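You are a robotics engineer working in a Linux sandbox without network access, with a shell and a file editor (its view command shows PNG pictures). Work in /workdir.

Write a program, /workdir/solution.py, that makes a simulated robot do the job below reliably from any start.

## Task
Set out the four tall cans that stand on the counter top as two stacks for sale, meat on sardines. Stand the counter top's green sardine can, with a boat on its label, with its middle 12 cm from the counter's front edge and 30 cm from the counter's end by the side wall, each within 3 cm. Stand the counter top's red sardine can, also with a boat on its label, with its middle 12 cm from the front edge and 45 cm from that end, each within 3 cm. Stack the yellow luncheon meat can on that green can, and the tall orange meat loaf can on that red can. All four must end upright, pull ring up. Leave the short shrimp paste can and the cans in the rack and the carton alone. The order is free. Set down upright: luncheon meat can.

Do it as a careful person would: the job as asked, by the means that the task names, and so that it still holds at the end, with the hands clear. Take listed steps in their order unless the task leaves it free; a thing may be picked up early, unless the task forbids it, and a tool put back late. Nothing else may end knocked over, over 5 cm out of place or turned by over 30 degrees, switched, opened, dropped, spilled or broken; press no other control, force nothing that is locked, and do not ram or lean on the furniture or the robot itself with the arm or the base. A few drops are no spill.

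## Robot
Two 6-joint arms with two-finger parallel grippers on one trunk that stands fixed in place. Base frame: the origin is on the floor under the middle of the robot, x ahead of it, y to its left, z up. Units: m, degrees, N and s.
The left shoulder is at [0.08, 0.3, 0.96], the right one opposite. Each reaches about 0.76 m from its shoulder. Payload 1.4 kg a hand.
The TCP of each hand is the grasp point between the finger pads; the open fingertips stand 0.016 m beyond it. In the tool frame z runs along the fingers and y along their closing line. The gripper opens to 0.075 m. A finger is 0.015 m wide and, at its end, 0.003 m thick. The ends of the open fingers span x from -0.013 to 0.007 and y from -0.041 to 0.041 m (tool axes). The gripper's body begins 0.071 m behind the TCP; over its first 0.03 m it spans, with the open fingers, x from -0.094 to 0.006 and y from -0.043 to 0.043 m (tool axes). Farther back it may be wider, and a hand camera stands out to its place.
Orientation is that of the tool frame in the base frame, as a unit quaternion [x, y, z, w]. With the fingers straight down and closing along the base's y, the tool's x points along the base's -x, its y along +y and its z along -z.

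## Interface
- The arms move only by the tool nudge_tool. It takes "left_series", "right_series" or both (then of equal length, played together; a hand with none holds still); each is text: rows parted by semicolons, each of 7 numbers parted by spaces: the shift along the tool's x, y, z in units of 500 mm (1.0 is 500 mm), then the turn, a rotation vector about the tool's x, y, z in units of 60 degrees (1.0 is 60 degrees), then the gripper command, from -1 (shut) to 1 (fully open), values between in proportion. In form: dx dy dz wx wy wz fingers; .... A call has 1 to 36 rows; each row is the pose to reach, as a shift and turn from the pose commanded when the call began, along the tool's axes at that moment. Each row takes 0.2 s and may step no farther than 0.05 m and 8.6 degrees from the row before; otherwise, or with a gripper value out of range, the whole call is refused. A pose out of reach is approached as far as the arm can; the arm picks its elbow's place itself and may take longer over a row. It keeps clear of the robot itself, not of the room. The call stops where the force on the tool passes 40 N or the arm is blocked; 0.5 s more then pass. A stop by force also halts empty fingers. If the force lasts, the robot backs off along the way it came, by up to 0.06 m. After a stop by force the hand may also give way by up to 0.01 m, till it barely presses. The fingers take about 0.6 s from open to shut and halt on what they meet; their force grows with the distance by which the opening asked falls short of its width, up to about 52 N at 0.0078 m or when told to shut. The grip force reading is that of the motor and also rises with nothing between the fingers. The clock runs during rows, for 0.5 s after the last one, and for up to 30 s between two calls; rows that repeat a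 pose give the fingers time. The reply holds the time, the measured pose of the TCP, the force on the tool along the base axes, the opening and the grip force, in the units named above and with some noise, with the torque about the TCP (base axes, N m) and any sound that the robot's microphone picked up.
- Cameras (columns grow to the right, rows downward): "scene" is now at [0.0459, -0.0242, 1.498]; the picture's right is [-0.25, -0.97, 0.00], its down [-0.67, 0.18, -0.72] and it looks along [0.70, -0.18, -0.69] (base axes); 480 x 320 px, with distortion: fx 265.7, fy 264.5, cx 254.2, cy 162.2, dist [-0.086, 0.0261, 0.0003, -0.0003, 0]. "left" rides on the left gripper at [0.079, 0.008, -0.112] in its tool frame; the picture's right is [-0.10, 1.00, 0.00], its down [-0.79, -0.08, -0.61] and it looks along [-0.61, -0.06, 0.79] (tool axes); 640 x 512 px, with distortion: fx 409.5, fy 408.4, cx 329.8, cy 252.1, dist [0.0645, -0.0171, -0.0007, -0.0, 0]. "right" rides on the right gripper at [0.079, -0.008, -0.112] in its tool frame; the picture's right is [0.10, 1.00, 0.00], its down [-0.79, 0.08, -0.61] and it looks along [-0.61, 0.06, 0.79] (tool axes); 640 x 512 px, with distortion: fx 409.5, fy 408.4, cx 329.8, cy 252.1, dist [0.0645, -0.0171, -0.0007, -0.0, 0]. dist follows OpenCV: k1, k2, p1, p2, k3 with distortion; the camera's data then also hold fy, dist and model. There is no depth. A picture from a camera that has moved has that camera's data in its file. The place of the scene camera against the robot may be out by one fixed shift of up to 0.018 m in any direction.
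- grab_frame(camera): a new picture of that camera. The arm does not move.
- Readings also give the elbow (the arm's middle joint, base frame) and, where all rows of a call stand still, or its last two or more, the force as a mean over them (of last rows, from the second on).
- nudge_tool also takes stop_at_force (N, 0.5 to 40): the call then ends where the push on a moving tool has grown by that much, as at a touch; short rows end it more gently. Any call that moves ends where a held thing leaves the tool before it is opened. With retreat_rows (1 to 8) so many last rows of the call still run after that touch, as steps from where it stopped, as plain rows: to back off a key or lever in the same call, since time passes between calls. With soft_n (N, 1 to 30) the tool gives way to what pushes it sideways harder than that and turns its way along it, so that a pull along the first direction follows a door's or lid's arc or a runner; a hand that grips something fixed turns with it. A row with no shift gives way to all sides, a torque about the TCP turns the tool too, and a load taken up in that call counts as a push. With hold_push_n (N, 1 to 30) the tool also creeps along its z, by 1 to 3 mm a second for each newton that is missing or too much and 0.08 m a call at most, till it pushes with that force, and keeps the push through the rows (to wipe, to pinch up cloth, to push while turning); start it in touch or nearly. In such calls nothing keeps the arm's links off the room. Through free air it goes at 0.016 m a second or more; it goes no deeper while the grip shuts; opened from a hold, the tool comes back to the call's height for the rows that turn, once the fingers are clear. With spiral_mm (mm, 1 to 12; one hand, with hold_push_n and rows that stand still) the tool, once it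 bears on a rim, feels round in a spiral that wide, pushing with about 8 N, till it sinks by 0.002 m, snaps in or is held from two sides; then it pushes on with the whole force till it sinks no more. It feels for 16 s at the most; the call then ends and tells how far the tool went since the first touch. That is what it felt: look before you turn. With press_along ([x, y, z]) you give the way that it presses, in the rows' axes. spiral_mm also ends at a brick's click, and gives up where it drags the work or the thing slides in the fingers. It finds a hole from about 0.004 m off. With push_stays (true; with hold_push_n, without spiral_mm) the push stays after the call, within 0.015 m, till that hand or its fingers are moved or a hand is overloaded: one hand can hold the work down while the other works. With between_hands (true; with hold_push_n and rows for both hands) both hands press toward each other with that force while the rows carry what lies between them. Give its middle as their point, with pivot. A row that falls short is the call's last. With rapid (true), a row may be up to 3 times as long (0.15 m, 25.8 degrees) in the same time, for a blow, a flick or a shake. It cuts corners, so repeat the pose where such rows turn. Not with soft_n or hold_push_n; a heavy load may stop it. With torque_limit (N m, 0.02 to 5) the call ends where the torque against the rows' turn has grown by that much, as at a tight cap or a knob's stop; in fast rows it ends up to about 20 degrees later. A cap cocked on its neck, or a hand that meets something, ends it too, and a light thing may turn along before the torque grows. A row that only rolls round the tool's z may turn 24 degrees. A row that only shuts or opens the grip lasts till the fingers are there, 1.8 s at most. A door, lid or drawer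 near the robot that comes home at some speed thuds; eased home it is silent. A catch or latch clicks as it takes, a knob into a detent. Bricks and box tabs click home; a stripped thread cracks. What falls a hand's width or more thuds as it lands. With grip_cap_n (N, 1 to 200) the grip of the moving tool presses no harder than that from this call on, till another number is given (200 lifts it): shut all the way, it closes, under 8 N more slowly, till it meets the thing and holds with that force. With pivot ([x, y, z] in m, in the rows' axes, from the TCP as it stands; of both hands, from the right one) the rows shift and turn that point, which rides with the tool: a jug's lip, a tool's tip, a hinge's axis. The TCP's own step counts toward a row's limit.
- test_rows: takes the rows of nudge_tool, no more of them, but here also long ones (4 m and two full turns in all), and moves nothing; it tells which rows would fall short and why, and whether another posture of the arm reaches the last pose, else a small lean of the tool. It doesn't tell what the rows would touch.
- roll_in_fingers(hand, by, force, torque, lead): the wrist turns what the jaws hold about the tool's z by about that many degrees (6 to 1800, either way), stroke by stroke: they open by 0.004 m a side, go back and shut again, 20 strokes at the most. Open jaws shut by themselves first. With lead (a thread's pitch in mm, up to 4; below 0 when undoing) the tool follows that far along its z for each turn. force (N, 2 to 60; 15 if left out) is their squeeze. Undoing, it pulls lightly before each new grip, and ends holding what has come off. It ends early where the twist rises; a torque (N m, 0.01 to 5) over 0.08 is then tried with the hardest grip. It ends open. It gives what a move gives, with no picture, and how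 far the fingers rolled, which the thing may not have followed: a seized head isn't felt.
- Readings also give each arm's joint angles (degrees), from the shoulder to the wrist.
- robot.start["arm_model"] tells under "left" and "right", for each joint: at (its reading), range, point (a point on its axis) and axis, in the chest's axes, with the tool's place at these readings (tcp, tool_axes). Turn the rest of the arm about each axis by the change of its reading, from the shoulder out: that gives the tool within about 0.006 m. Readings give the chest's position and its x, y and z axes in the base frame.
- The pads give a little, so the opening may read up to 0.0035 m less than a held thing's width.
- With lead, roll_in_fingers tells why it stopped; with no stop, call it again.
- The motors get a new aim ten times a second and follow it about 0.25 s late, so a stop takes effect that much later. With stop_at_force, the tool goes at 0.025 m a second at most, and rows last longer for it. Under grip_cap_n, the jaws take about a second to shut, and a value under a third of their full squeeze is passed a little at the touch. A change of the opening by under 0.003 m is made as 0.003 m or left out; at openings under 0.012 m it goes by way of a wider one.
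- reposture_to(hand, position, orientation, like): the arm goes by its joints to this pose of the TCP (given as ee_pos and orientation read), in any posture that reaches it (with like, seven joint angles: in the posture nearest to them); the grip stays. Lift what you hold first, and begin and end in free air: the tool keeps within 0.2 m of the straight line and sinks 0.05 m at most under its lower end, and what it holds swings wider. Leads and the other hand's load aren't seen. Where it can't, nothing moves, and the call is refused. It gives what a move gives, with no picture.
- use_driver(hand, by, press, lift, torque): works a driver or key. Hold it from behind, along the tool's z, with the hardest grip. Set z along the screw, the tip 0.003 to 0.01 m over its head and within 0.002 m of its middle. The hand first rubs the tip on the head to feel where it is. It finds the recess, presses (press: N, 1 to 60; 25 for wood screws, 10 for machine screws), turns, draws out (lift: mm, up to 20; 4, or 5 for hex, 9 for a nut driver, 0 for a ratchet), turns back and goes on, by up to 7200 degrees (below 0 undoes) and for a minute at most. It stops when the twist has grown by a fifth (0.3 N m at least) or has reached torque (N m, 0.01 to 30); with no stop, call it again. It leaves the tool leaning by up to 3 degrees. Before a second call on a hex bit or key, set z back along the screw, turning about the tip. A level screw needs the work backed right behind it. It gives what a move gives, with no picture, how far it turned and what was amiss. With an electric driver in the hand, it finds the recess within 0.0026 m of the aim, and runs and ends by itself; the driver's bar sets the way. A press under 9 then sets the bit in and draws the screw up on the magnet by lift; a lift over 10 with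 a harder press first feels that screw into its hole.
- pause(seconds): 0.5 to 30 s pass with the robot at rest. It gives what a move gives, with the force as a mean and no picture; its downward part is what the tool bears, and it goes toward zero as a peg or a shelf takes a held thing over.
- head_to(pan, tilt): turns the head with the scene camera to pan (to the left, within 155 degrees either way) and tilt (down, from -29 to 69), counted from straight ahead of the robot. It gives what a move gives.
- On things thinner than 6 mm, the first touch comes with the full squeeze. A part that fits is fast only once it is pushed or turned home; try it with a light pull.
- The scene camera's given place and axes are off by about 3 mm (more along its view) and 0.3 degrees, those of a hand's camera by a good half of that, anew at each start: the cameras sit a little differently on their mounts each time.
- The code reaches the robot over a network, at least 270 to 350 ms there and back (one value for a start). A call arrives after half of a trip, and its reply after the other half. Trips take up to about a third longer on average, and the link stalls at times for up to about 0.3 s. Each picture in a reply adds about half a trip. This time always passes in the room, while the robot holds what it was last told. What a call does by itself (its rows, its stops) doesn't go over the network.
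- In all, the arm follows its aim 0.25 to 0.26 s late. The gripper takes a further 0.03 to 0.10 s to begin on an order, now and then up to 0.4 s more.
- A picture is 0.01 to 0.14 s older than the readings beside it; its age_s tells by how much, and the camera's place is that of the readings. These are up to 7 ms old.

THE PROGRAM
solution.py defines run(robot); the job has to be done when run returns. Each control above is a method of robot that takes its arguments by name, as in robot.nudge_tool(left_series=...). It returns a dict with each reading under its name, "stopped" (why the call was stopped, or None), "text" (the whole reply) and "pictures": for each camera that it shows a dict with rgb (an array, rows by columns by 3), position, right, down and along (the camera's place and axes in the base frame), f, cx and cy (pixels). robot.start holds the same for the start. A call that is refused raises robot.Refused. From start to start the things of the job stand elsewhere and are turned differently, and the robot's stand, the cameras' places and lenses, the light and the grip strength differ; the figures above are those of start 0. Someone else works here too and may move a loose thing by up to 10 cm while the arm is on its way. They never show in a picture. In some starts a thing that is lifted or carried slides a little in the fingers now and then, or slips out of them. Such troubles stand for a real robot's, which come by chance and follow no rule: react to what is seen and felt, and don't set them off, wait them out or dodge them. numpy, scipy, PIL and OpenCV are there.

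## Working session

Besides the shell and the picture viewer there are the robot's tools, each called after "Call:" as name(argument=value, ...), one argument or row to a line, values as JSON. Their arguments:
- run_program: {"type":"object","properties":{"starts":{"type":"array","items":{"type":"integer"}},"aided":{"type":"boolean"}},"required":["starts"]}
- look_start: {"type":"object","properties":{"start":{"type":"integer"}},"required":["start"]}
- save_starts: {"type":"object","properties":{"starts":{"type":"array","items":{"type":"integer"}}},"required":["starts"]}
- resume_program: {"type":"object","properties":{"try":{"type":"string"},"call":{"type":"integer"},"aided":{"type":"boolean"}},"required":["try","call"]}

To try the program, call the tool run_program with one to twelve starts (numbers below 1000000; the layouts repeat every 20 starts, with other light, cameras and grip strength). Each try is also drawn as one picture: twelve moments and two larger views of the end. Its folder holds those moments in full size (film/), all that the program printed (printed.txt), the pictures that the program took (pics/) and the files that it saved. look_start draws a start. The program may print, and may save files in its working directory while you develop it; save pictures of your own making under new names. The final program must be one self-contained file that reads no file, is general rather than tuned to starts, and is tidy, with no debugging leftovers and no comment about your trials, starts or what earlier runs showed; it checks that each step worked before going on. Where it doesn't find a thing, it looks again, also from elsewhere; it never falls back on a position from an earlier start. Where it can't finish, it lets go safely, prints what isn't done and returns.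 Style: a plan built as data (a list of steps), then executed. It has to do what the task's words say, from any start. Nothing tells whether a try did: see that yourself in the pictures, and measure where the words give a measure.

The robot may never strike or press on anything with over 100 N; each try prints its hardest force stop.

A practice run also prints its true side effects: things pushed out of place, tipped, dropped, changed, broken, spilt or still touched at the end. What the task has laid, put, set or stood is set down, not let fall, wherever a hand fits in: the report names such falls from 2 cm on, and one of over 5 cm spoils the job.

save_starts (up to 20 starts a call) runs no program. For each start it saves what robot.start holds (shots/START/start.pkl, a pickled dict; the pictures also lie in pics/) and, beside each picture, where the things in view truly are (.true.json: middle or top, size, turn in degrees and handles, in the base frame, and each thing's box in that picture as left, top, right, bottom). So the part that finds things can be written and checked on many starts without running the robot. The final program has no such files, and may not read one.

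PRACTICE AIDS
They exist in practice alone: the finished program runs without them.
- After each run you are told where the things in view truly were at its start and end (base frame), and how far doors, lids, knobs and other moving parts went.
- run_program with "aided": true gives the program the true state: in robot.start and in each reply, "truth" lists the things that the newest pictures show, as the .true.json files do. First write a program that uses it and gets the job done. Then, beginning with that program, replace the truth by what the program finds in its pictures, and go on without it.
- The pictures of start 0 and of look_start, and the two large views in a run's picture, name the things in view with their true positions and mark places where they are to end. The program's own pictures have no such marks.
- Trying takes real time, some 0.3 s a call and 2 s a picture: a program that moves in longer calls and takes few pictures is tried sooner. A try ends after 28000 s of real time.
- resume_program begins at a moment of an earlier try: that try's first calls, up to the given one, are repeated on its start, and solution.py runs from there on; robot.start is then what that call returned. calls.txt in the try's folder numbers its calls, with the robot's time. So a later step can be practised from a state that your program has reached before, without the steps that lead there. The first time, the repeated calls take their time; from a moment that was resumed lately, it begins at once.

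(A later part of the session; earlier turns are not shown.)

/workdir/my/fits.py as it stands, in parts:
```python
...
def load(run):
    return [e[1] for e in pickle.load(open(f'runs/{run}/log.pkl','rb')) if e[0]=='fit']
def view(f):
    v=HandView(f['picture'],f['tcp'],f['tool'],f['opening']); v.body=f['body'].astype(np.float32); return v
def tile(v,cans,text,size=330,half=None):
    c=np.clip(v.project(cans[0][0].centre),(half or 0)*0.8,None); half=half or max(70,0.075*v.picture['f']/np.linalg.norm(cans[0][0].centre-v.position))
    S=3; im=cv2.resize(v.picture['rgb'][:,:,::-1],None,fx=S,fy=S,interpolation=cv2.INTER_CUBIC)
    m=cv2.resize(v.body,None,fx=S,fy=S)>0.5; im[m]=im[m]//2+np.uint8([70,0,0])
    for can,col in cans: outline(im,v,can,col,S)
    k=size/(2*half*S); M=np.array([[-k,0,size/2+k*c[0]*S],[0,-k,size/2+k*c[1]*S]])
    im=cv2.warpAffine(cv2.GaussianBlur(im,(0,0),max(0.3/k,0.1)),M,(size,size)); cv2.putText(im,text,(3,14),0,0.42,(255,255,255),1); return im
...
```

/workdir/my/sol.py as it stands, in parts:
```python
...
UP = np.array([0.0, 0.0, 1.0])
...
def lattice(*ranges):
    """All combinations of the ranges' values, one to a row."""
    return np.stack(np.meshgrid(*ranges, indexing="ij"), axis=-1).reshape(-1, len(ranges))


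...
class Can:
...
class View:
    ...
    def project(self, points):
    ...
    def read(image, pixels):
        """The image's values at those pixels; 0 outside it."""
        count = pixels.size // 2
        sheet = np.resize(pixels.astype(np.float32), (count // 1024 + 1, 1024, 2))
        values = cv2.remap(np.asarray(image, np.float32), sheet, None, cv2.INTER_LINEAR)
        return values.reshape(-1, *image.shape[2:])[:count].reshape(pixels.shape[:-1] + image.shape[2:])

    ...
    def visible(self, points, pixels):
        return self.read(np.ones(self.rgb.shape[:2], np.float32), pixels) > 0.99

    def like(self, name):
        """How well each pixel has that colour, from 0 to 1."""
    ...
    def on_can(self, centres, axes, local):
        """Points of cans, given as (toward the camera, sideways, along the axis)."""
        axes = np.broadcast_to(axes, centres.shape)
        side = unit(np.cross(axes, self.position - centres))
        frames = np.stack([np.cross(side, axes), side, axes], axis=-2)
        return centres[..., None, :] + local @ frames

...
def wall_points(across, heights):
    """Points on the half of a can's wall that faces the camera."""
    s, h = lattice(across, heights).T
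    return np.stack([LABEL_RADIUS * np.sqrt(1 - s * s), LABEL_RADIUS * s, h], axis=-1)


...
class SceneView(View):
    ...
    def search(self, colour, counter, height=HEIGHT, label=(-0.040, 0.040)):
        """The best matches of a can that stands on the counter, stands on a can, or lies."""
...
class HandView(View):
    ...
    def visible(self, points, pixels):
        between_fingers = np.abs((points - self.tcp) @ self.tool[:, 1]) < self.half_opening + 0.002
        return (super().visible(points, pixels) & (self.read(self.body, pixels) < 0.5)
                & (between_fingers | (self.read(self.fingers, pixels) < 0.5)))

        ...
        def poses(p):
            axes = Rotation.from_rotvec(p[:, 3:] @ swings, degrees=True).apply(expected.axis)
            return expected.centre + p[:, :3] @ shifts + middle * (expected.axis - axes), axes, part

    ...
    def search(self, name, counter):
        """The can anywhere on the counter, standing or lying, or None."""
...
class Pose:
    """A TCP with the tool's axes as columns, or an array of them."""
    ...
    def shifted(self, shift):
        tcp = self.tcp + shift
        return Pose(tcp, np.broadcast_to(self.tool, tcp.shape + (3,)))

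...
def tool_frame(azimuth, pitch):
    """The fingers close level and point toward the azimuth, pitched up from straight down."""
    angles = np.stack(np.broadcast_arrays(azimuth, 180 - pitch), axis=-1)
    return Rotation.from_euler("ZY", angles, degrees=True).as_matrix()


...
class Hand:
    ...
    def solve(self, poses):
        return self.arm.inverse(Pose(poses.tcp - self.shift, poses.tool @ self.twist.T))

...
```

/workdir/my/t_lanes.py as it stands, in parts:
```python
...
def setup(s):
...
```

```bash
cd /workdir; grep -n -B22 -A3 "lined up" runs/010_start25/trace.txt | cut -c1-200 | head -40; grep -n "MIS" runs/010_start25/trace.txt | cut -c1-200; echo; grep -n -B14 -A3 "not seen over" runs/010_start19/trace.txt | cut -c1-200; cat my/fits.py
```

```text
170-  MIS [0.2, 0.6, 0.4] foot off [4.0, -3.3, 3.7] centre off [2.9, -2.1, 3.6] true [4.0, 0.0, 1.5] 4
171-317s left move [0.0, 0.0, 3.4] err [0.0, 0.7, 0.3] [0.1, -0.0, 0.1] shift [-20.7, -1.6, 9.7] op 0.0516 NF
172-318s left move [-2.8, 1.4, -1.2] err [-0.2, -0.3, 2.2] [-0.1, -0.1, -0.1] shift [-20.7, -1.6, 9.7] op 0.0516 
173-319s left move [0.2, 0.3, -2.2] err [0.6, -0.3, 1.2] [-0.2, -0.3, -0.0] shift [-20.7, -1.6, 9.7] op 0.0516 
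174-  fit yellow OK d [-0.6, -0.8, 0.2] tilt [-0.5, 0.6] q 0.88 0.40 vs true [-11.8, 3.3, 1.9] 3
175-  fit green OK d [0.7, 4.3, -2.8] tilt [0.9, 1.9] q 0.85 0.47 vs true [-9.3, 10.6, -3.0] 0
176-  fit yellow OK d [-2.1, -1.6, -0.1] tilt [-1.7, 3.6] q 0.72 0.46 vs true [-11.8, 9.0, 0.0] 3
177-  rim NONE
178-  MIS [0.3, -1.5, -0.2] foot off [0.8, -2.0, 7.5] centre off [0.4, -1.5, 7.4] true [2.0, 3.0, 4.5] 3
179-327s left move [-0.5, 1.8, -8.3] err [1.5, -1.9, 4.8] [-0.8, -0.7, -0.0] shift [-20.4, -3.0, 9.4] op 0.0516 NF
180-  fit yellow OK d [-0.1, -0.7, -0.2] tilt [-1.0, 0.4] q 0.88 0.39 vs true [-11.0, 2.6, 2.0] 4
181-  fit green OK d [1.6, 5.3, -3.9] tilt [1.2, 2.3] q 0.86 0.47 vs true [-8.4, 11.7, -4.2] 0
182-  fit yellow OK d [-2.6, -1.2, 0.6] tilt [-1.2, 3.1] q 0.75 0.48 vs true [-10.2, 10.3, -1.4] 4
183-  rim [-1.2, -1.4, 1.0]
184-  MIS [0.4, 0.8, 0.1] foot off [3.1, -1.2, 3.8] centre off [2.3, -0.9, 3.8] true [3.0, 2.0, 1.5] 4
185-334s left move [-2.2, 0.3, -7.2] err [1.1, -1.3, 6.5] [-0.9, -0.7, 0.2] shift [-20.0, -2.2, 9.5] op 0.0516 NF
186-  fit yellow OK d [-0.3, -1.0, 0.4] tilt [-0.7, 0.3] q 0.88 0.39 vs true [-11.7, 2.0, 1.8] 4
187-  fit green OK d [0.7, 4.2, -3.0] tilt [1.0, 1.7] q 0.85 0.47 vs true [-9.3, 10.5, -3.3] 0
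188-  fit yellow OK d [-1.5, -0.0, 0.5] tilt [-1.1, 2.6] q 0.71 0.48 vs true [-12.0, 9.0, -0.8] 4
189-  rim [-2.4, -1.0, 1.0]
190-  MIS [1.0, 1.5, 0.1] foot off [2.8, -1.1, 3.6] centre off [2.3, -0.8, 3.6] true [4.0, 2.0, 1.5] 4
191-342s left move [-2.1, 0.0, -9.5] err [3.3, -1.2, 9.7] [-1.1, -1.5, 0.1] shift [-19.0, -0.7, 9.6] op 0.0516 NF
192:TROUBLE move the luncheon meat can the luncheon meat can could not be lined up with the green sardine can
193-346s right move [-71.9, -183.9, 69.1] err [0.8, -1.8, 1.1] [-0.4, -0.3, -0.1] shift [-16.6, 0.3, -1.1] op 0.0751 
194-347s left move [0.0, 0.0, 12.0] err [0.2, 0.8, -2.9] [0.5, 0.3, 0.2] shift [-19.0, -0.7, 9.6] op 0.0516 NF
195-  fit yellow OK d [-0.4, 0.4, -0.4] tilt [-0.9, 0.4] q 0.86 0.39 vs true [-11.0, 3.6, 1.7] 4
115:  MIS [2.0, -2.7, 2.7] foot off [0.6, -3.7, 22.7] centre off [0.1, -3.5, 22.7] true [-4.0, -7.0, 22.5] 3
123:  MIS [-1.3, -0.8, -0.0] foot off [-1.1, 0.2, 4.6] centre off [-1.6, 0.1, 4.6] true [-5.0, -3.0, 4.5] 3
129:  MIS [-4.9, -3.6, 1.0] foot off [-3.4, -4.0, 3.3] centre off [-4.1, -3.4, 3.3] true [-3.0, -4.0, 1.5] 3
138:  MIS [1.1, -1.0, -0.1] foot off [2.3, -0.3, 7.2] centre off [1.7, -0.1, 7.2] true [2.0, 1.0, 6.5] 3
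144:  MIS [-0.1, 0.3, 0.6] foot off [2.6, -2.1, 3.0] centre off [1.9, -1.8, 3.0] true [2.0, -1.0, 0.5] 3
150:  MIS [0.3, -0.2, 0.0] foot off [4.1, -4.5, 2.9] centre off [3.2, -3.5, 2.9] true [3.0, -2.0, 1.5] 4
158:  MIS [-0.5, -1.3, 0.1] foot off [-0.7, -2.7, 7.0] centre off [-1.0, -2.4, 7.0] true [0.0, 1.0, 5.5] 3
164:  MIS [-1.7, -0.7, 0.2] foot off [1.9, -2.7, 3.7] centre off [1.2, -2.0, 3.7] true [3.0, 1.0, 1.5] 3
170:  MIS [0.2, 0.6, 0.4] foot off [4.0, -3.3, 3.7] centre off [2.9, -2.1, 3.6] true [4.0, 0.0, 1.5] 4
178:  MIS [0.3, -1.5, -0.2] foot off [0.8, -2.0, 7.5] centre off [0.4, -1.5, 7.4] true [2.0, 3.0, 4.5] 3
184:  MIS [0.4, 0.8, 0.1] foot off [3.1, -1.2, 3.8] centre off [2.3, -0.9, 3.8] true [3.0, 2.0, 1.5] 4
190:  MIS [1.0, 1.5, 0.1] foot off [2.8, -1.1, 3.6] centre off [2.3, -0.8, 3.6] true [4.0, 2.0, 1.5] 4
240:  MIS [1.3, -0.0, -1.2] foot off [0.3, 0.1, 22.1] centre off [0.2, -0.6, 22.1] true [0.0, 1.0, 21.5] 0
246:  MIS [0.1, 0.3, -0.3] foot off [-0.6, -0.2, 6.8] centre off [-0.2, -0.7, 6.8] true [0.0, 0.0, 5.5] 1
252:  MIS [-0.2, 0.2, -0.9] foot off [2.0, 1.6, -0.2] centre off [2.0, 1.0, -0.2] true [2.0, 1.0, -0.5] 0
281:  MIS [2.0, -0.2, -5.4] foot off [0.4, 0.9, 21.3] centre off [-0.1, 0.6, 21.3] true [0.0, 3.0, 21.5] 1
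289:  MIS [-2.1, 2.2, 0.3] foot off [-1.7, 1.4, 7.6] centre off [-2.0, 1.5, 7.6] true [-2.0, 3.0, 6.5] 2
295:  MIS [-1.0, -0.4, -0.2] foot off [-1.0, 0.8, 1.4] centre off [-1.6, 0.9, 1.4] true [-1.0, 2.0, 0.5] 2

111-  fit orange OK d [-0.6, -0.3, 0.1] tilt [-0.2, -0.1] q 0.88 0.38 vs true [3.6, 13.7, -0.1] 0
112-229s left move [18.0, -31.8, -19.5] err [0.8, -1.0, 3.1] [0.0, -0.3, -0.1] shift [4.0, 11.4, 1.3] op 0.0746 
113-FINGERS -1 orange [549.0, 67.0, 964.0] 0 -> [552.0, 68.0, 964.0] 0 op 0.0522 twist [-3.6, -0.2, 4.7]
114-  fit orange OK d [0.4, 2.7, -0.3] tilt [0.7, 0.6] q 0.87 0.35 vs true [1.9, 15.9, -0.6] 0
115-GLANCE 0.015 unseen set() {}
116-238s left move [0.0, 0.0, 24.0] err [-0.2, -0.3, -4.9] [-0.0, 0.7, 0.2] shift [3.3, 8.5, 1.6] op 0.0522 
117-  fit orange OK d [1.5, 0.9, -0.1] tilt [1.6, 0.4] q 0.86 0.36 vs true [1.9, 12.7, 0.8] 1
118-245s right move [29.9, 336.4, -69.3] err [0.4, -1.2, -4.1] [-0.0, 0.3, -0.3] shift [0.4, 20.3, 1.0] op 0.075 
119-  fit orange OK d [1.2, 0.6, -0.0] tilt [1.3, 0.1] q 0.87 0.35 vs true [0.9, 12.3, 0.7] 1
120-252s left move [-129.9, 12.9, 92.0] err [2.4, 0.9, 1.4] [-0.2, -0.5, 0.0] shift [3.3, 8.5, 1.6] op 0.0514 
121-  fit orange OK d [-1.6, 2.9, 0.1] tilt [-0.7, 0.4] q 0.52 0.34 vs true [3.9, 10.5, -1.9] 4
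122-  fit orange OK d [0.7, 1.6, -0.1] tilt [-0.8, 0.4] q 0.57 0.34 vs true [3.8, 10.5, -2.0] 4
123-  fit red OK d [-3.2, -0.2, -7.9] tilt [0.1, 1.6] q 0.90 0.47 vs true [0.1, 14.3, -8.2] 0
124-  fit orange NONE d [-1.8, 3.8, 1.8] tilt [-2.2, 4.0] q 0.21 0.44 vs true [-1.0, 17.3, -8.3] 4
125:TROUBLE move the meat loaf can the meat loaf can is not seen over the red sardine can
126-265s right move [-27.9, -337.7, 74.7] err [1.4, -0.5, -0.4] [0.3, 0.4, -0.1] shift [0.4, 20.3, 1.0] op 0.075 
127-266s left move [0.0, 0.0, 12.0] err [-0.1, 0.3, 0.1] [-0.0, -0.1, 0.0] shift [3.3, 8.5, 1.6] op 0.0514 NF
128-  fit orange OK d [0.7, 2.2, 0.3] tilt [-0.1, 0.0] q 0.58 0.30 vs true [5.1, 11.3, -2.1] 4
import sys,glob,time; sys.path.insert(0,'my')
from sol import *
from t_hand import outline
import pickle
def load(run):
    return [e[1] for e in pickle.load(open(f'runs/{run}/log.pkl','rb')) if e[0]=='fit']
def view(f):
    v=HandView(f['picture'],f['tcp'],f['tool'],f['opening']); v.body=f['body'].astype(np.float32); return v
def tile(v,cans,text,size=330,half=None):
    c=np.clip(v.project(cans[0][0].centre),(half or 0)*0.8,None); half=half or max(70,0.075*v.picture['f']/np.linalg.norm(cans[0][0].centre-v.position))
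    S=3; im=cv2.resize(v.picture['rgb'][:,:,::-1],None,fx=S,fy=S,interpolation=cv2.INTER_CUBIC)
    m=cv2.resize(v.body,None,fx=S,fy=S)>0.5; im[m]=im[m]//2+np.uint8([70,0,0])
    for can,col in cans: outline(im,v,can,col,S)
    k=size/(2*half*S); M=np.array([[-k,0,size/2+k*c[0]*S],[0,-k,size/2+k*c[1]*S]])
    im=cv2.warpAffine(cv2.GaussianBlur(im,(0,0),max(0.3/k,0.1)),M,(size,size)); cv2.putText(im,text,(3,14),0,0.42,(255,255,255),1); return im
def sheet(ims,n=6):
    while len(ims)%n: ims.append(ims[0]*0)
    cv2.imwrite('my/a.png',np.vstack([np.hstack(ims[i:i+n]) for i in range(0,len(ims),n)]))
if __name__=='__main__':
    F=load(sys.argv[1]); ims=[]
    for i in map(int,sys.argv[2:]):
        f=F[i]; v=view(f); ims.append(tile(v,[(Can(*f['found']),(255,0,255)),(Can(*f['expected']),(0,255,255))],'%d %s %.2f %.2f'%(i,f['name'],*f['q'])))
    sheet(ims)
```

```bash
cd /workdir; python - <<'E'
import sys; sys.path.insert(0,'my')
from fits import *
F=load('010_start19')
for i,f in enumerate(F):
    if f['t']>235 and f['t']<275: print(i,f['name'],f['t'],f['ok'],f['q'])
E
```

```text
36 orange 237.9 True (np.float64(0.8628206631593537), np.float64(0.3560698390565461))
37 orange 245.0 True (np.float64(0.8657014527715239), np.float64(0.35219448680667953))
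38 orange 251.8 True (np.float64(0.5209766399292719), np.float64(0.3383044022695983))
39 orange 251.8 True (np.float64(0.574055315483184), np.float64(0.3378175201661512))
40 red 251.8 True (np.float64(0.8985062552200231), np.float64(0.4742172003645396))
41 orange 251.8 False (np.float64(0.20634527731509444), np.float64(0.43985741094405967))
42 orange 265.8 True (np.float64(0.5766911124549153), np.float64(0.3032622913087852))
43 orange 265.8 True (np.float64(0.6114957698231723), np.float64(0.32025687438684636))
```

```bash
cd /workdir; python my/fits.py 010_start19 36 37 38 39 40 41; python - <<'E'
import sys; sys.path.insert(0,'my')
from fits import *
F=load('010_start19')
a=cv2.imread('my/a.png')
ims=[]
for i in (37,38,41):
    v=view(F[i]); 
    ims.append(np.hstack([F[i]['picture']['rgb'][::-1,::-1,::-1]]))
m=[cv2.cvtColor((view(F[i]).like('orange')*255).astype(np.uint8)[::-1,::-1],cv2.COLOR_GRAY2BGR) for i in (37,38,41)]
b=np.vstack([np.hstack(ims),np.hstack(m)])
cv2.imwrite('my/b.png',b)
E
```

```text
(no output)
```

View /workdir/my/b.png

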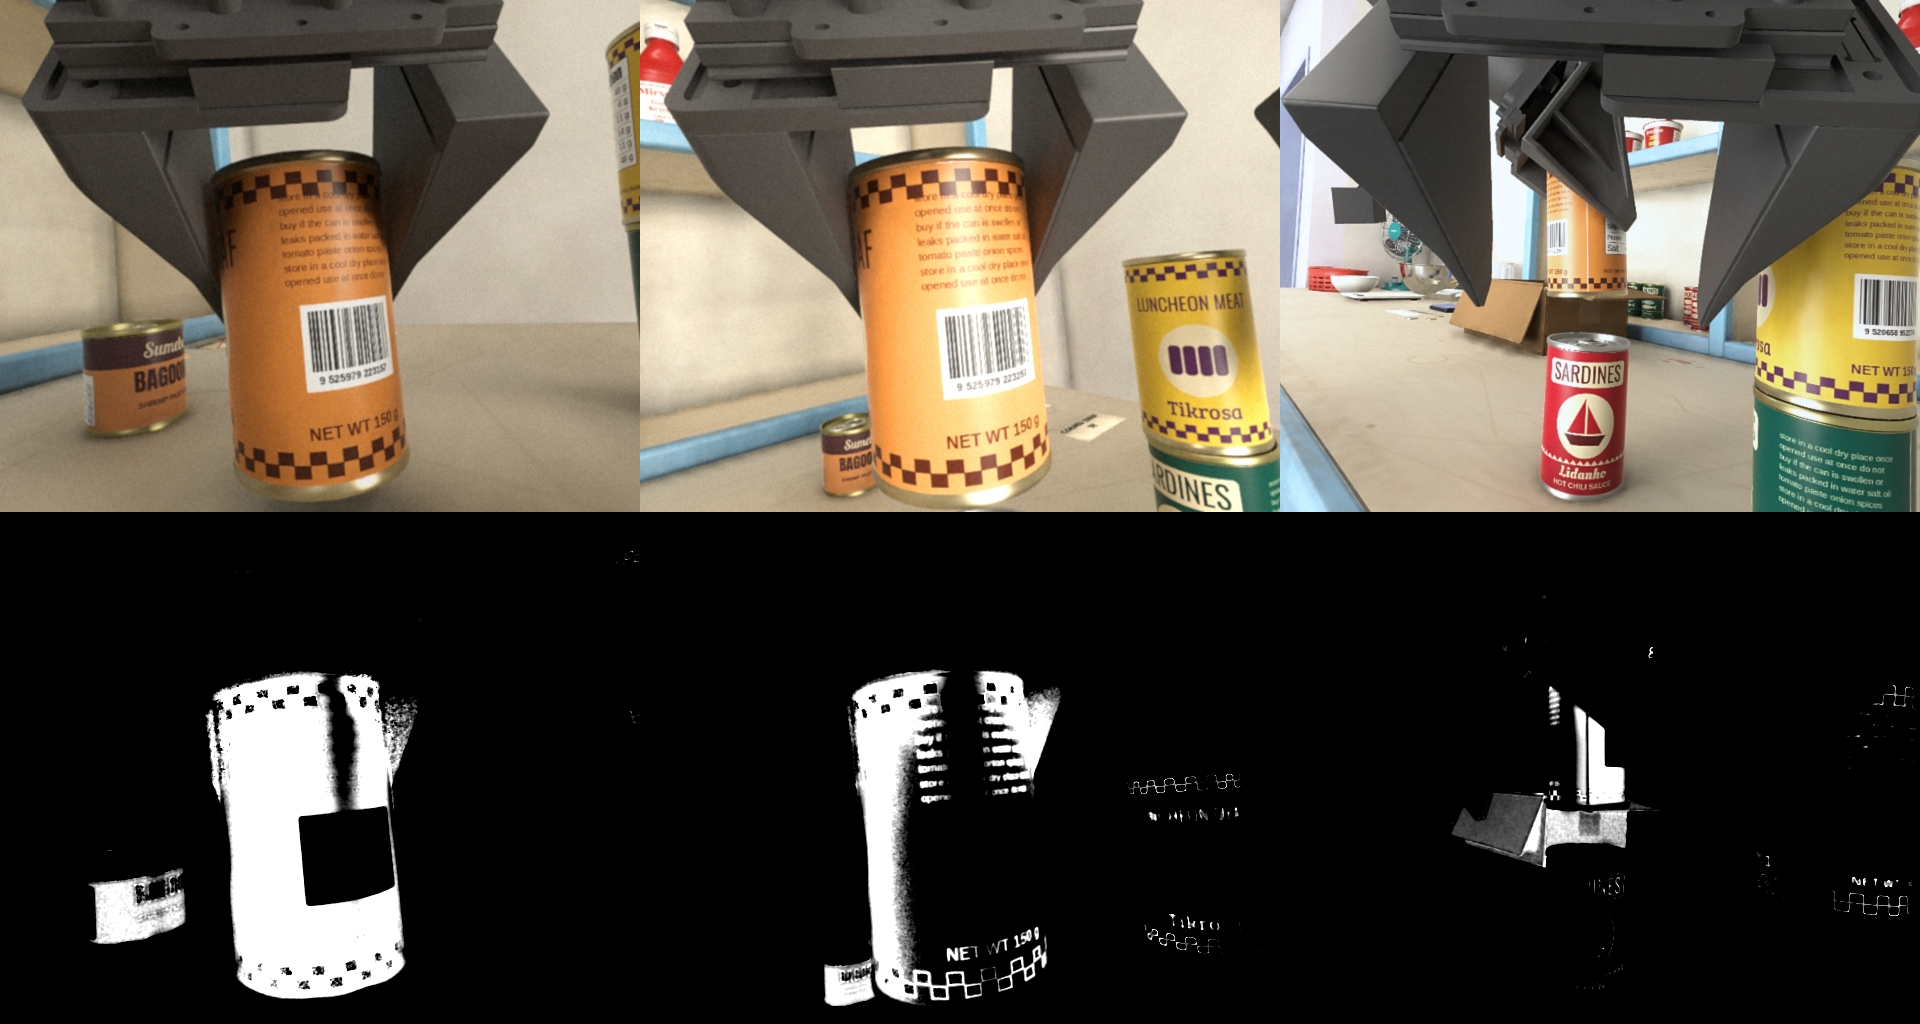

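```bash
cd /workdir; cat > my/t_hue.py <<'E'
import sys; sys.path.insert(0,'my')
from fits import *
import glob
out={}
for run in sorted(glob.glob('runs/009*')+glob.glob('runs/010*')):
    F=load(run[5:])
    for f in F[::2]:
        if not f['ok'] and f['q'][1]<0.3: continue
        v=view(f); c=Can(*f['found'])
        pts=v.on_can(c.centre[None],c.axis,wall_points(np.linspace(-.8,.8,15),np.linspace(-.03,.03,15)))[0]
        px=v.project(pts); ok=v.visible(pts,px)
        raw=v.read(np.asarray(f['picture']['rgb'],np.float32),px)[ok]
        hsv=v.hsv[np.clip(px[ok,1].astype(int),0,511),np.clip(px[ok,0].astype(int),0,639)]
        out.setdefault(f['name'],[]).append(np.c_[hsv,raw])
import pickle; pickle.dump(out,open('my/hue.pkl','wb'))
for k,a in out.items():
    a=np.vstack(a); a=a[a[:,1]>0.3]; a[:,0]=(a[:,0]+90)%360-90
    print(k)
    for lo,hi in [(0,60),(60,120),(120,180),(180,220),(220,240),(240,250),(250,256)]:
        m=(a[:,3:].max(1)>=lo)&(a[:,3:].max(1)<hi)
        if m.sum()>20: print('  ',lo,hi,m.sum(),'hue',np.round(np.percentile(a[m,0],[5,25,50,75,95])),'sat',np.round(np.percentile(a[m,1],[5,25,50,75,95]),2))
E
python my/t_hue.py
```

```text
green
   0 60 3785 hue [140. 154. 160. 165. 170.] sat [0.3 0.4 0.5 0.6 0.7]
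   60 120 5406 hue [148. 161. 165. 167. 171.] sat [0.3 0.4 0.5 0.6 0.7]
   120 180 249 hue [ 34.  36.  37. 152. 162.] sat [0.3 0.3 0.3 0.3 0.4]
red
   0 60 122 hue [-7. -4. -1.  6. 20.] sat [0.4 0.6 0.8 0.9 0.9]
   60 120 2224 hue [-6. -4. -2.  1. 19.] sat [0.4 0.7 0.7 0.8 0.8]
   120 180 6324 hue [-7. -5. -4. -2. 11.] sat [0.4 0.7 0.8 0.8 0.8]
   180 220 2474 hue [-7. -6. -5. -3.  9.] sat [0.4 0.6 0.7 0.8 0.8]
   220 240 485 hue [-6. -6. -5. -2. 10.] sat [0.3 0.5 0.6 0.8 0.8]
   240 250 71 hue [-7. -5. -0. 10. 20.] sat [0.3 0.3 0.4 0.4 0.6]
yellow
   0 60 572 hue [-46.  36.  40.  42.  44.] sat [0.4 0.6 0.8 0.8 0.9]
   60 120 5542 hue [-33.  39.  42.  43.  45.] sat [0.4 0.6 0.7 0.7 0.8]
   120 180 11942 hue [38. 41. 43. 43. 45.] sat [0.5 0.7 0.7 0.7 0.8]
   180 220 7568 hue [40. 43. 44. 45. 46.] sat [0.5 0.7 0.7 0.7 0.7]
   220 240 3859 hue [42. 44. 45. 46. 47.] sat [0.5 0.6 0.7 0.7 0.7]
   240 250 1355 hue [43. 45. 46. 47. 50.] sat [0.4 0.5 0.6 0.7 0.7]
   250 256 899 hue [44. 46. 47. 49. 54.] sat [0.4 0.5 0.6 0.7 0.7]
orange
   0 60 454 hue [12. 17. 21. 24. 26.] sat [0.4 0.6 0.7 0.8 0.9]
   60 120 2617 hue [12. 21. 24. 25. 26.] sat [0.4 0.6 0.7 0.7 0.8]
   120 180 7177 hue [23. 24. 25. 26. 27.] sat [0.5 0.7 0.7 0.7 0.7]
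   180 220 5894 hue [24. 26. 26. 27. 28.] sat [0.5 0.7 0.7 0.7 0.7]
   220 240 2597 hue [25. 26. 27. 28. 31.] sat [0.4 0.6 0.7 0.7 0.7]
   240 250 873 hue [24. 27. 28. 29. 32.] sat [0.4 0.6 0.6 0.7 0.7]
   250 256 1170 hue [26. 29. 31. 34. 38.] sat [0.3 0.5 0.6 0.6 0.7]
```

```bash
cd /workdir; grep -h "fit" runs/00[6-9]*/trace.txt runs/010*/trace.txt | python -c "
import sys,re
rows=[]
for l in sys.stdin:
    m=re.search(r'fit (\w+) (\w+) d (\[.*?\]).*q (\S+) (\S+) vs true (\[.*?\])',l)
    if m:
        rows.append((float(m[4]),float(m[5]),m[1],m[2],m[3],m[6]))
print(len(rows))
for r in sorted(rows)[:45]: print(r)
print()
for r in sorted(rows,key=lambda r:r[1])[:25]: print(r)
"; cat my/t_lanes.py | head -30; cat my/t_plan.py
```

```text
1799
(-0.13, 0.12, 'orange', 'NONE', '[2.8, -2.8, 1.0]', '[-48.1, 23.3, 0.8]')
(-0.01, 0.22, 'yellow', 'NONE', '[30.2, -37.4, -11.5]', '[24.5, -40.4, -11.5]')
(-0.0, 0.02, 'green', 'NONE', '[19.9, -4.3, -15.2]', '[-125.6, 483.9, -32.2]')
(0.0, 0.05, 'green', 'NONE', '[0.9, -2.4, 0.8]', '[33.0, -58.0, 0.6]')
(-0.0, 0.07, 'green', 'NONE', '[-0.9, 2.2, -4.2]', '[-7.0, 64.8, -4.5]')
(0.0, 0.11, 'green', 'NONE', '[1.3, -3.1, -6.8]', '[50.3, -43.4, -7.0]')
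(-0.0, 0.13, 'green', 'NONE', '[-62.6, -33.1, 1.1]', '[-219.3, 432.3, -15.9]')
(0.0, 0.2, 'green', 'NONE', '[0.0, 0.0, 0.0]', '[-4.7, -2.4, -0.2]')
(0.0, 0.2, 'green', 'NONE', '[0.0, 0.0, 0.0]', '[18.1, 3.0, -0.2]')
(0.0, 0.2, 'green', 'NONE', '[0.0, 0.0, 0.0]', '[3.4, 13.5, -0.2]')
(0.0, 0.2, 'green', 'NONE', '[1.8, -0.3, 2.1]', '[-8.8, 3.0, 1.8]')
(0.0, 0.2, 'orange', 'NONE', '[3.5, -1.7, 9.1]', '[19.6, 87.2, 8.9]')
(0.0, 0.2, 'red', 'NONE', '[0.0, 0.0, 0.0]', '[-7.0, -0.4, -0.2]')
(0.0, 0.2, 'red', 'NONE', '[0.0, 0.0, 0.0]', '[-7.3, -1.0, -0.2]')
(0.0, 0.2, 'red', 'NONE', '[0.0, 0.0, 0.0]', '[3.4, 16.2, -0.2]')
(0.0, 0.21, 'green', 'NONE', '[0.6, 0.9, 1.4]', '[3.9, 14.4, 1.1]')
(0.0, 0.21, 'green', 'NONE', '[1.5, 0.2, 2.5]', '[4.9, 13.7, 2.3]')
(0.0, 0.21, 'red', 'NONE', '[-1.4, 1.3, -2.8]', '[-0.6, -3.7, -3.0]')
(0.01, 0.08, 'orange', 'NONE', '[-5.6, 2.4, 4.1]', '[-31.8, 93.6, 3.9]')
(0.01, 0.22, 'green', 'NONE', '[0.5, -2.9, 0.8]', '[20.7, 1.1, 0.5]')
(0.02, 0.21, 'red', 'NONE', '[2.3, 3.6, -0.3]', '[5.7, 19.8, -0.6]')
(0.04, 0.21, 'red', 'NONE', '[4.8, -1.5, 4.5]', '[21.3, 3.9, 4.2]')
(0.04, 0.22, 'red', 'NONE', '[2.2, 3.0, 0.3]', '[-4.8, 2.6, 0.0]')
(0.04, 0.23, 'red', 'NONE', '[0.5, 5.4, -1.1]', '[4.2, -1.6, -1.4]')
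(0.04, 0.23, 'red', 'NONE', '[1.0, 0.8, -0.3]', '[4.4, 17.0, -0.6]')
(0.04, 0.24, 'green', 'NONE', '[2.8, -3.7, -2.1]', '[22.9, 0.4, -2.3]')
(0.06, 0.27, 'red', 'NONE', '[3.7, 3.7, -3.3]', '[6.1, 19.9, -3.5]')
(0.08, 0.24, 'red', 'NONE', '[4.5, 4.6, -0.2]', '[-2.8, 3.6, -0.5]')
(0.08, 0.26, 'green', 'NONE', '[3.0, -1.8, -0.7]', '[21.1, 1.2, -1.0]')
(0.08, 0.31, 'green', 'NONE', '[2.2, -2.7, -1.4]', '[20.3, 0.3, -1.6]')
(0.08, 0.34, 'green', 'NONE', '[2.2, -2.1, -0.8]', '[21.4, 1.0, -1.0]')
(0.09, 0.28, 'red', 'NONE', '[5.0, 1.3, -2.7]', '[7.4, 18.6, -2.9]')
(0.11, 0.25, 'red', 'NONE', '[2.6, 3.0, -0.2]', '[-4.4, 2.6, -0.4]')
(0.11, 0.3, 'red', 'NONE', '[0.5, 1.5, -0.4]', '[1.2, -3.5, -0.7]')
(0.13, 0.32, 'red', 'NONE', '[5.1, 1.3, -1.6]', '[-2.2, 0.3, -1.8]')
(0.13, 0.33, 'green', 'NONE', '[-1.8, -0.5, -0.1]', '[-6.4, -2.9, -0.3]')
(0.15, 0.37, 'green', 'NONE', '[0.4, -1.1, -0.3]', '[-10.3, 2.2, -0.5]')
(0.16, 0.33, 'green', 'NONE', '[3.2, -2.8, -1.7]', '[23.3, 1.2, -2.0]')
(0.16, 0.34, 'red', 'NONE', '[1.4, -0.8, -0.5]', '[18.0, 4.6, -0.8]')
(0.16, 0.35, 'green', 'NONE', '[1.1, -3.5, 1.0]', '[-3.5, -6.0, 0.7]')
(0.16, 0.35, 'red', 'NONE', '[0.9, 0.8, -1.4]', '[1.6, -4.2, -1.6]')
(0.18, 0.35, 'red', 'NONE', '[3.4, 3.0, -1.7]', '[-3.9, 1.9, -2.0]')
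(0.21, 0.44, 'orange', 'NONE', '[-1.8, 3.8, 1.8]', '[-1.0, 17.3, -8.3]')
(0.22, 0.33, 'red', 'NONE', '[5.6, 4.2, -2.9]', '[-1.7, 3.2, -3.1]')
(0.26, 0.45, 'orange', 'OK', '[1.3, 1.1, 0.1]', '[-2.7, -1.1, -2.4]')

(-0.0, 0.02, 'green', 'NONE', '[19.9, -4.3, -15.2]', '[-125.6, 483.9, -32.2]')
(0.0, 0.05, 'green', 'NONE', '[0.9, -2.4, 0.8]', '[33.0, -58.0, 0.6]')
(-0.0, 0.07, 'green', 'NONE', '[-0.9, 2.2, -4.2]', '[-7.0, 64.8, -4.5]')
(0.01, 0.08, 'orange', 'NONE', '[-5.6, 2.4, 4.1]', '[-31.8, 93.6, 3.9]')
(0.0, 0.11, 'green', 'NONE', '[1.3, -3.1, -6.8]', '[50.3, -43.4, -7.0]')
(-0.13, 0.12, 'orange', 'NONE', '[2.8, -2.8, 1.0]', '[-48.1, 23.3, 0.8]')
(-0.0, 0.13, 'green', 'NONE', '[-62.6, -33.1, 1.1]', '[-219.3, 432.3, -15.9]')
(0.53, 0.16, 'red', 'NONE', '[-11.9, -23.0, 8.6]', '[-42.1, 49.4, 8.3]')
(0.71, 0.18, 'yellow', 'NONE', '[95.3, 28.4, -34.4]', '[90.0, 27.7, -34.6]')
(0.4, 0.18, 'orange', 'NONE', '[7.7, -8.2, -18.0]', '[22.6, -2.7, -17.0]')
(0.81, 0.19, 'yellow', 'NONE', '[79.1, 16.7, -16.0]', '[73.8, 16.0, -16.2]')
(0.68, 0.19, 'yellow', 'NONE', '[48.3, -5.1, -2.4]', '[43.0, -5.8, -2.7]')
(0.43, 0.19, 'orange', 'NONE', '[9.8, -7.3, -19.1]', '[27.4, -1.4, -20.3]')
(0.69, 0.2, 'yellow', 'NONE', '[61.2, 4.0, -11.9]', '[56.0, 3.3, -12.2]')
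(0.33, 0.2, 'orange', 'NONE', '[11.4, -5.8, -8.0]', '[30.1, -0.3, -4.1]')
(0.0, 0.2, 'green', 'NONE', '[0.0, 0.0, 0.0]', '[18.1, 3.0, -0.2]')
(0.0, 0.2, 'green', 'NONE', '[1.8, -0.3, 2.1]', '[-8.8, 3.0, 1.8]')
(0.0, 0.2, 'green', 'NONE', '[0.0, 0.0, 0.0]', '[-4.7, -2.4, -0.2]')
(0.0, 0.2, 'red', 'NONE', '[0.0, 0.0, 0.0]', '[-7.3, -1.0, -0.2]')
(0.0, 0.2, 'red', 'NONE', '[0.0, 0.0, 0.0]', '[-7.0, -0.4, -0.2]')
(0.0, 0.2, 'green', 'NONE', '[0.0, 0.0, 0.0]', '[3.4, 13.5, -0.2]')
(0.0, 0.2, 'red', 'NONE', '[0.0, 0.0, 0.0]', '[3.4, 16.2, -0.2]')
(0.66, 0.2, 'red', 'OK', '[0.4, 0.5, -26.7]', '[9.5, 1.8, 3.9]')
(0.0, 0.2, 'orange', 'NONE', '[3.5, -1.7, 9.1]', '[19.6, 87.2, 8.9]')
(0.44, 0.21, 'orange', 'NONE', '[-5.8, 1.2, -18.5]', '[-14.0, 0.1, -15.9]')
import sys,time,json; sys.path.insert(0,'my')
from sol import *
import sol
from t_scene import names
import pickle
np.set_printoptions(linewidth=200,suppress=True,precision=1)
def setup(s):
    class R: start=pickle.load(open(f'shots/{s}/start.pkl','rb'))
    T=json.load(open(f'shots/{s}/pics/000_scene.true.json'))['things']
    fl=[t for t in T if 'front flap' in t['name']]; ct=[t for t in T if t['name']=='counter top']
    c=np.array(ct[0]['top'][:2]) if ct else np.array(fl[0]['centre'][:2])-[0.023,0.25]
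    J=Job(R); J.counter=Counter(np.r_[c-[0.282,0.618],0.92],np.array([1.,0,0]),np.array([0,1.,0]))
    for h in J.hands:
        p=J.park_pose(h); h.readings[h.side+'_ee_pos']=p.tcp; h.readings[h.side+'_orientation']=Rotation.from_matrix(p.tool).as_quat()
    J.cans={k:standing(t['centre']) for k,t in names(T).items()}; J.cans['short']=standing(J.counter.point(0.40,0.38),height=SHORT_HEIGHT)
    return J
if __name__=='__main__':
  for sink,tl in ((0,0),(0,100),(0.09,80),(0.17,60),(0.26,30),(0.3,0)):
    def back(self,d):
        return Pose(self.tcp-d*(self.tool[...,2]-sink*self.tool[...,0]),self.tool@Rotation.from_rotvec([0,tl*d,0],degrees=True).as_matrix())
    Pose.back=back
    mg=[]
    for d in LOOKS:
        P=holding(grip_at(55,0.014),standing([0,0]),0.).back(d); l=(np.array([-0.027,0,0.92])-P.tcp)@P.tool-[0.079,0,-0.112]
        mg.append(31.1-np.degrees(np.arctan2(l@[0.79,0,0.61],l@[-0.61,0,0.79])))
    M=[];Pt=[]
    for s in range(20):
        J=setup(s)
        for st in PLAN:
            g=st.goal(J)
import sys,time,json; sys.path.insert(0,'my')
from t_lanes import *
for s in (map(int,sys.argv[1:]) if len(sys.argv)>1 else range(20)):
    J=setup(s); o='%2d'%s; t0=time.time()
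    sid=[J.counter.place(*p) for p in SIDINGS]
    while True:
        P=Planner(PLAN,J.counter,J.hands,[]); e,m=P.easiest_way(J.cans,sid)
        if m is None: break
        ob=P.surroundings[m.hand]+[c for k,c in J.cans.items() if k!=m.can]
        L=P.lanes(m.hand,m.grip,J.cans[m.can]); room=np.min([L.room(x) for x in ob],0)[list(TURNS).index(m.turn)]
        e1=P.easiest_move(J.cans,m.can,m.goal,m.base)[0]
        o+='| %s%s %s p%2.0f az%3.0f r%2.0f e%.1f'%(m.can[0].upper(),'>(%.2f %.2f)'%J.counter.measure(m.goal.centre) if m.goal in sid else '',m.hand.side[0],np.degrees(np.arctan2(-m.grip.axis[0],-m.grip.axis[2])),m.turn,room*1000,e1)
        J.cans[m.can]=m.goal
    print(o,'left %.1f'%e,'%.0fs'%(time.time()-t0),flush=True)
```

```bash
cd /workdir; python - <<'E'
import glob,re
for f in sorted(glob.glob('runs/009*/trace.txt')+glob.glob('runs/010*/trace.txt')):
    L=open(f).read().split('\n'); o=[]; nf=None
    for l in L:
        if ' move ' in l and 'err' in l:
            m=re.search(r'move (\[.*?\]) err (\[.*?\])',l); 
            if m: nf=(eval(m[2])[2] if l.endswith('NF') and eval(m[1])[2]<0 else None)
        if 'MIS' in l:
            m=re.search(r'foot off (\[.*?\]).*true (\[.*?\]) (\d+)',l); a=eval(m[1]); t=eval(m[2])
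            if nf is not None: o.append('D(e%.0f a%.1f g%.1f|%.1f %.1f t%s)'%(nf,(a[0]**2+a[1]**2)**.5,a[2],(t[0]**2+t[1]**2)**.5,t[2],m[3]))
            else: o.append('.')
        if l.startswith('FINGERS 1') and o: print(f[5:16],' '.join(o)); o=[]
E
```

```text
009_start1/ . . D(e2 a1.0 g2.1|1.4 0.5 t2)
009_start1/ . . D(e2 a1.5 g4.1|3.0 3.5 t4)
009_start11 . . D(e1 a0.7 g1.4|1.0 0.5 t3)
009_start11 . . D(e1 a0.8 g-2.7|2.0 0.5 t2)
009_start12 . . D(e2 a1.3 g1.6|2.2 0.5 t1)
009_start12 . . D(e3 a0.3 g-2.9|1.4 1.5 t1)
009_start14 . . D(e2 a0.4 g2.0|1.0 0.5 t1)
009_start14 . . D(e4 a0.6 g3.7|1.4 2.5 t0) D(e3 a1.5 g1.6|2.2 -0.5 t0)
009_start14 . . D(e2 a3.6 g1.6|4.1 -0.5 t0)
009_start16 . . D(e0 a2.4 g-0.2|2.2 0.5 t2)
009_start16 . . D(e2 a2.1 g3.0|1.0 1.5 t3)
009_start18 . . .
009_start18 . . D(e2 a2.6 g1.8|4.5 2.5 t3)
010_start13 . . D(e1 a1.3 g-3.1|2.2 0.5 t1)
010_start13 . . D(e3 a1.6 g1.4|2.2 0.5 t1)
010_start17 . . . D(e4 a4.4 g-0.1|4.5 2.5 t6) . D(e3 a2.4 g3.7|1.0 1.5 t5) D(e7 a5.9 g0.3|2.8 1.5 t6) . D(e4 a1.0 g0.4|3.2 1.5 t5)
010_start17 . . D(e2 a0.9 g1.0|1.0 0.5 t1)
010_start19 . . D(e2 a1.6 g2.0|1.4 0.5 t3)
010_start19 . . D(e2 a1.3 g0.0|2.0 -0.5 t0)
010_start20 . . D(e2 a1.0 g1.0|1.0 0.5 t1)
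010_start20 . . D(e1 a0.9 g1.2|1.0 1.5 t1)
010_start21 . . D(e1 a0.6 g-0.5|0.0 -0.5 t1)
010_start21 . . D(e2 a1.7 g1.8|1.0 0.5 t2)
010_start25 . . D(e3 a5.2 g3.3|5.0 1.5 t3) . D(e3 a3.3 g3.0|2.2 0.5 t3) D(e6 a6.1 g2.9|3.6 1.5 t4) . D(e4 a3.3 g3.7|3.2 1.5 t3) D(e7 a5.2 g3.7|4.0 1.5 t4) . D(e5 a3.3 g3.8|3.6 1.5 t4) D(e6 a3.0 g3.6|4.5 1.5 t4)
010_start25 . . D(e2 a2.6 g-0.2|2.2 -0.5 t0)
010_start25 . . D(e2 a1.3 g1.4|2.2 0.5 t2)
010_start36 . . . D(e2 a1.6 g0.3|2.8 0.5 t1)
010_start36 . . D(e3 a4.8 g2.1|4.5 0.5 t2) . D(e2 a2.7 g-2.7|2.0 0.5 t2)
```

```bash
cd /workdir; cat > my/t_lie.py <<'E'
import sys; sys.path.insert(0,'my')
from t_lanes import *
J=setup(0)
print('reach of gripping poses at lying height: least pitch by azimuth (rows: x,y)')
az=np.arange(-180,180,15.); P=np.arange(-45,50,5.)
print('            ',' '.join('%4d'%a for a in az))
for h in J.hands[:1]:
  for x in (0.38,0.46,0.54,0.62,0.70):
    for y in (-0.2,-0.07,0.07,0.2):
        L=lattice(az,P); poses=Pose(np.tile([x,y,0.947],(len(L),1)),tool_frame(L[:,0],L[:,1]))
        ok=np.ones(len(L),bool)
        for d in (0,0.05):
            q,r=h.solve(poses.shifted(d*UP)); ok&=r&(np.degrees(q[:,2])>22)
        ok=ok.reshape(len(az),-1)
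        print('%.2f %5.2f lo'%(x,y),' '.join('%4d'%P[o].min() if o.any() else '   .' for o in ok))
        print('           hi',' '.join('%4d'%P[o].max() if o.any() else '   .' for o in ok))
E
python my/t_lie.py
```

```text
reach of gripping poses at lying height: least pitch by azimuth (rows: x,y)
             -180 -165 -150 -135 -120 -105  -90  -75  -60  -45  -30  -15    0   15   30   45   60   75   90  105  120  135  150  165
0.38 -0.20 lo    .    .    .    .    .    .    .   45   45   45   45    .    .    .    .    .    .    .    .    .    .    .    .    .
           hi    .    .    .    .    .    .    .   45   45   45   45    .    .    .    .    .    .    .    .    .    .    .    .    .
0.38 -0.07 lo    .  -35    .    .   45   30   25   20   20   20   20   25   25   35    .    .  -45  -45    .    .    .    .    .    .
           hi    .  -35    .    .   45   45   45   45   45   45   45   45   45   45    .    .  -30  -15    .    .    .    .    .    .
0.38  0.07 lo    .  -45  -45  -45    5    5    5    5    5    5    5    5    5    5    5    5  -45  -45  -45    .    .    .    .    .
           hi    .  -25    0    0   30   45   45   45   45   45   45   45   45   45   45   45    0    0  -10    .    .    .    .    .
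0.38  0.20 lo    .    .  -45  -45  -45  -30  -10   -5    0    0    0    0    0    0    0   -5  -15  -45  -45  -45    .    .    .    .
           hi    .    .  -30   10   15   35   45   45   45   45   45   45   45   45   45   45   45   25   10    0    .    .    .    .
0.46 -0.20 lo    .    .    .    .    .    .    .    .    .    .    .    .    .    .    .    .    .    .    .    .    .    .    .    .
           hi    .    .    .    .    .    .    .    .    .    .    .    .    .    .    .    .    .    .    .    .    .    .    .    .
0.46 -0.07 lo    .  -45    .    .    .    .   40   35   35   35   35   35   40    .    .    .    .  -45    .    .    .    .    .    .
           hi    .  -30    .    .    .    .   45   45   45   45   45   45   45    .    .    .    .  -35    .    .    .    .    .    .
0.46  0.07 lo    .    .  -45  -40    .   45   25   20   15   15   15   15   15   20   25   45    .  -45  -45    .    .    .    .    .
           hi    .    .  -10  -25    .   45   45   45   45   45   45   45   45   45   45   45    .  -25  -10    .    .    .    .    .
0.46  0.20 lo    .    .    .  -45  -45    .   15   10   10   10   10   10   10   10   10   10   15    .  -45  -45    .    .    .    .
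           hi    .    .    .    0   -5    .   45   45   45   45   45   45   45   45   45   45   45    .   -5    0    .    .    .    .
0.54 -0.20 lo    .    .    .    .    .    .    .    .    .    .    .    .    .    .    .    .    .    .    .    .    .    .    .    .
           hi    .    .    .    .    .    .    .    .    .    .    .    .    .    .    .    .    .    .    .    .    .    .    .    .
0.54 -0.07 lo    .    .    .    .    .    .    .    .    .   45   45    .    .    .    .    .    .    .    .    .    .    .    .    .
           hi    .    .    .    .    .    .    .    .    .   45   45    .    .    .    .    .    .    .    .    .    .    .    .    .
0.54  0.07 lo    .    .  -25    .    .    .    .   40   35   30   30   30   30   35   45    .    .    .  -45    .    .    .    .    .
           hi    .    .  -25    .    .    .    .   45   45   45   45   45   45   45   45    .    .    .  -35    .    .    .    .    .
0.54  0.20 lo    .    .    .  -45  -35    .    .   35   25   25   20   20   20   25   25   30    .    .    .  -45    .    .    .    .
           hi    .    .    .  -15  -35    .    .   45   45   45   45   45   45   45   45   45    .    .    .  -20    .    .    .    .
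0.62 -0.20 lo    .    .    .    .    .    .    .    .    .    .    .    .    .    .    .    .    .    .    .    .    .    .    .    .
           hi    .    .    .    .    .    .    .    .    .    .    .    .    .    .    .    .    .    .    .    .    .    .    .    .
0.62 -0.07 lo    .    .    .    .    .    .    .    .    .    .    .    .    .    .    .    .    .    .    .    .    .    .    .    .
           hi    .    .    .    .    .    .    .    .    .    .    .    .    .    .    .    .    .    .    .    .    .    .    .    .
0.62  0.07 lo    .    .    .    .    .    .    .    .    .    .   45   45    .    .    .    .    .    .    .    .    .    .    .    .
           hi    .    .    .    .    .    .    .    .    .    .   45   45    .    .    .    .    .    .    .    .    .    .    .    .
0.62  0.20 lo    .    .    .    .    .    .    .    .    .   45   40   40   40   40   45    .    .    .    .    .    .    .    .    .
           hi    .    .    .    .    .    .    .    .    .   45   45   45   45   45   45    .    .    .    .    .    .    .    .    .
0.70 -0.20 lo    .    .    .    .    .    .    .    .    .    .    .    .    .    .    .    .    .    .    .    .    .    .    .    .
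           hi    .    .    .    .    .    .    .    .    .    .    .    .    .    .    .    .    .    .    .    .    .    .    .    .
0.70 -0.07 lo    .    .    .    .    .    .    .    .    .    .    .    .    .    .    .    .    .    .    .    .    .    .    .    .
           hi    .    .    .    .    .    .    .    .    .    .    .    .    .    .    .    .    .    .    .    .    .    .    .    .
0.70  0.07 lo    .    .    .    .    .    .    .    .    .    .    .    .    .    .    .    .    .    .    .    .    .    .    .    .
           hi    .    .    .    .    .    .    .    .    .    .    .    .    .    .    .    .    .    .    .    .    .    .    .    .
0.70  0.20 lo    .    .    .    .    .    .    .    .    .    .    .    .    .    .    .    .    .    .    .    .    .    .    .    .
           hi    .    .    .    .    .    .    .    .    .    .    .    .    .    .    .    .    .    .    .    .    .    .    .    .
```

```bash
cd /workdir; sed -n 112,135p runs/010_start34/calls.txt; python - <<'E'
import pickle,numpy as np
L=pickle.load(open('runs/010_start34/log.pkl','rb'))
for e in L[::-1]:
    if e[2] and e[2].get('truth'):
        T=[t for t in e[2]['truth'] if t['name'].startswith('meat')]
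        if T: print(T); print(e[2].keys()); break
E
ls runs/010_start34/pics | grep scene
```

```text
112 233.5 s grab_frame
113 235.9 s nudge_tool
114 236.3 s grab_frame
115 239.5 s grab_frame
116 242.6 s nudge_tool
117 242.9 s grab_frame
118 249.6 s nudge_tool
119 250.0 s grab_frame
120 255.7 s nudge_tool
121 259.1 s nudge_tool
122 261.5 s nudge_tool
123 264.2 s nudge_tool
124 267.9 s nudge_tool
125 268.3 s grab_frame
126 275.9 s nudge_tool
127 276.3 s grab_frame
128 279.7 s nudge_tool
129 280.1 s grab_frame
130 283.1 s nudge_tool
131 283.5 s grab_frame
132 286.9 s nudge_tool
133 287.2 s grab_frame
134 290.8 s nudge_tool
135 291.2 s grab_frame
[{'name': 'meat loaf can', 'centre': [0.525, -0.017, 0.947], 'size': [0.054, 0.054, 0.088], 'yaw': -46.0, 'tilt': 90, 'foot_top_z': [0.919, 0.975]}]
dict_keys(['stopped', 'text', 'taken', 'truth'])
000_scene.json
000_scene.png
005_scene.json
005_scene.png
007_scene.json
007_scene.png
008_scene.json
008_scene.png
024_scene.json
024_scene.png
043_scene.json
043_scene.png
047_scene.json
047_scene.png
052_scene.json
052_scene.png
056_scene.json
056_scene.png
069_scene.json
069_scene.png
086_scene.json
086_scene.png
102_scene.json
102_scene.png
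123_scene.json
123_scene.png
138_scene.json
138_scene.png
149_scene.json
149_scene.png
163_scene.json
163_scene.png
178_scene.json
178_scene.png
```

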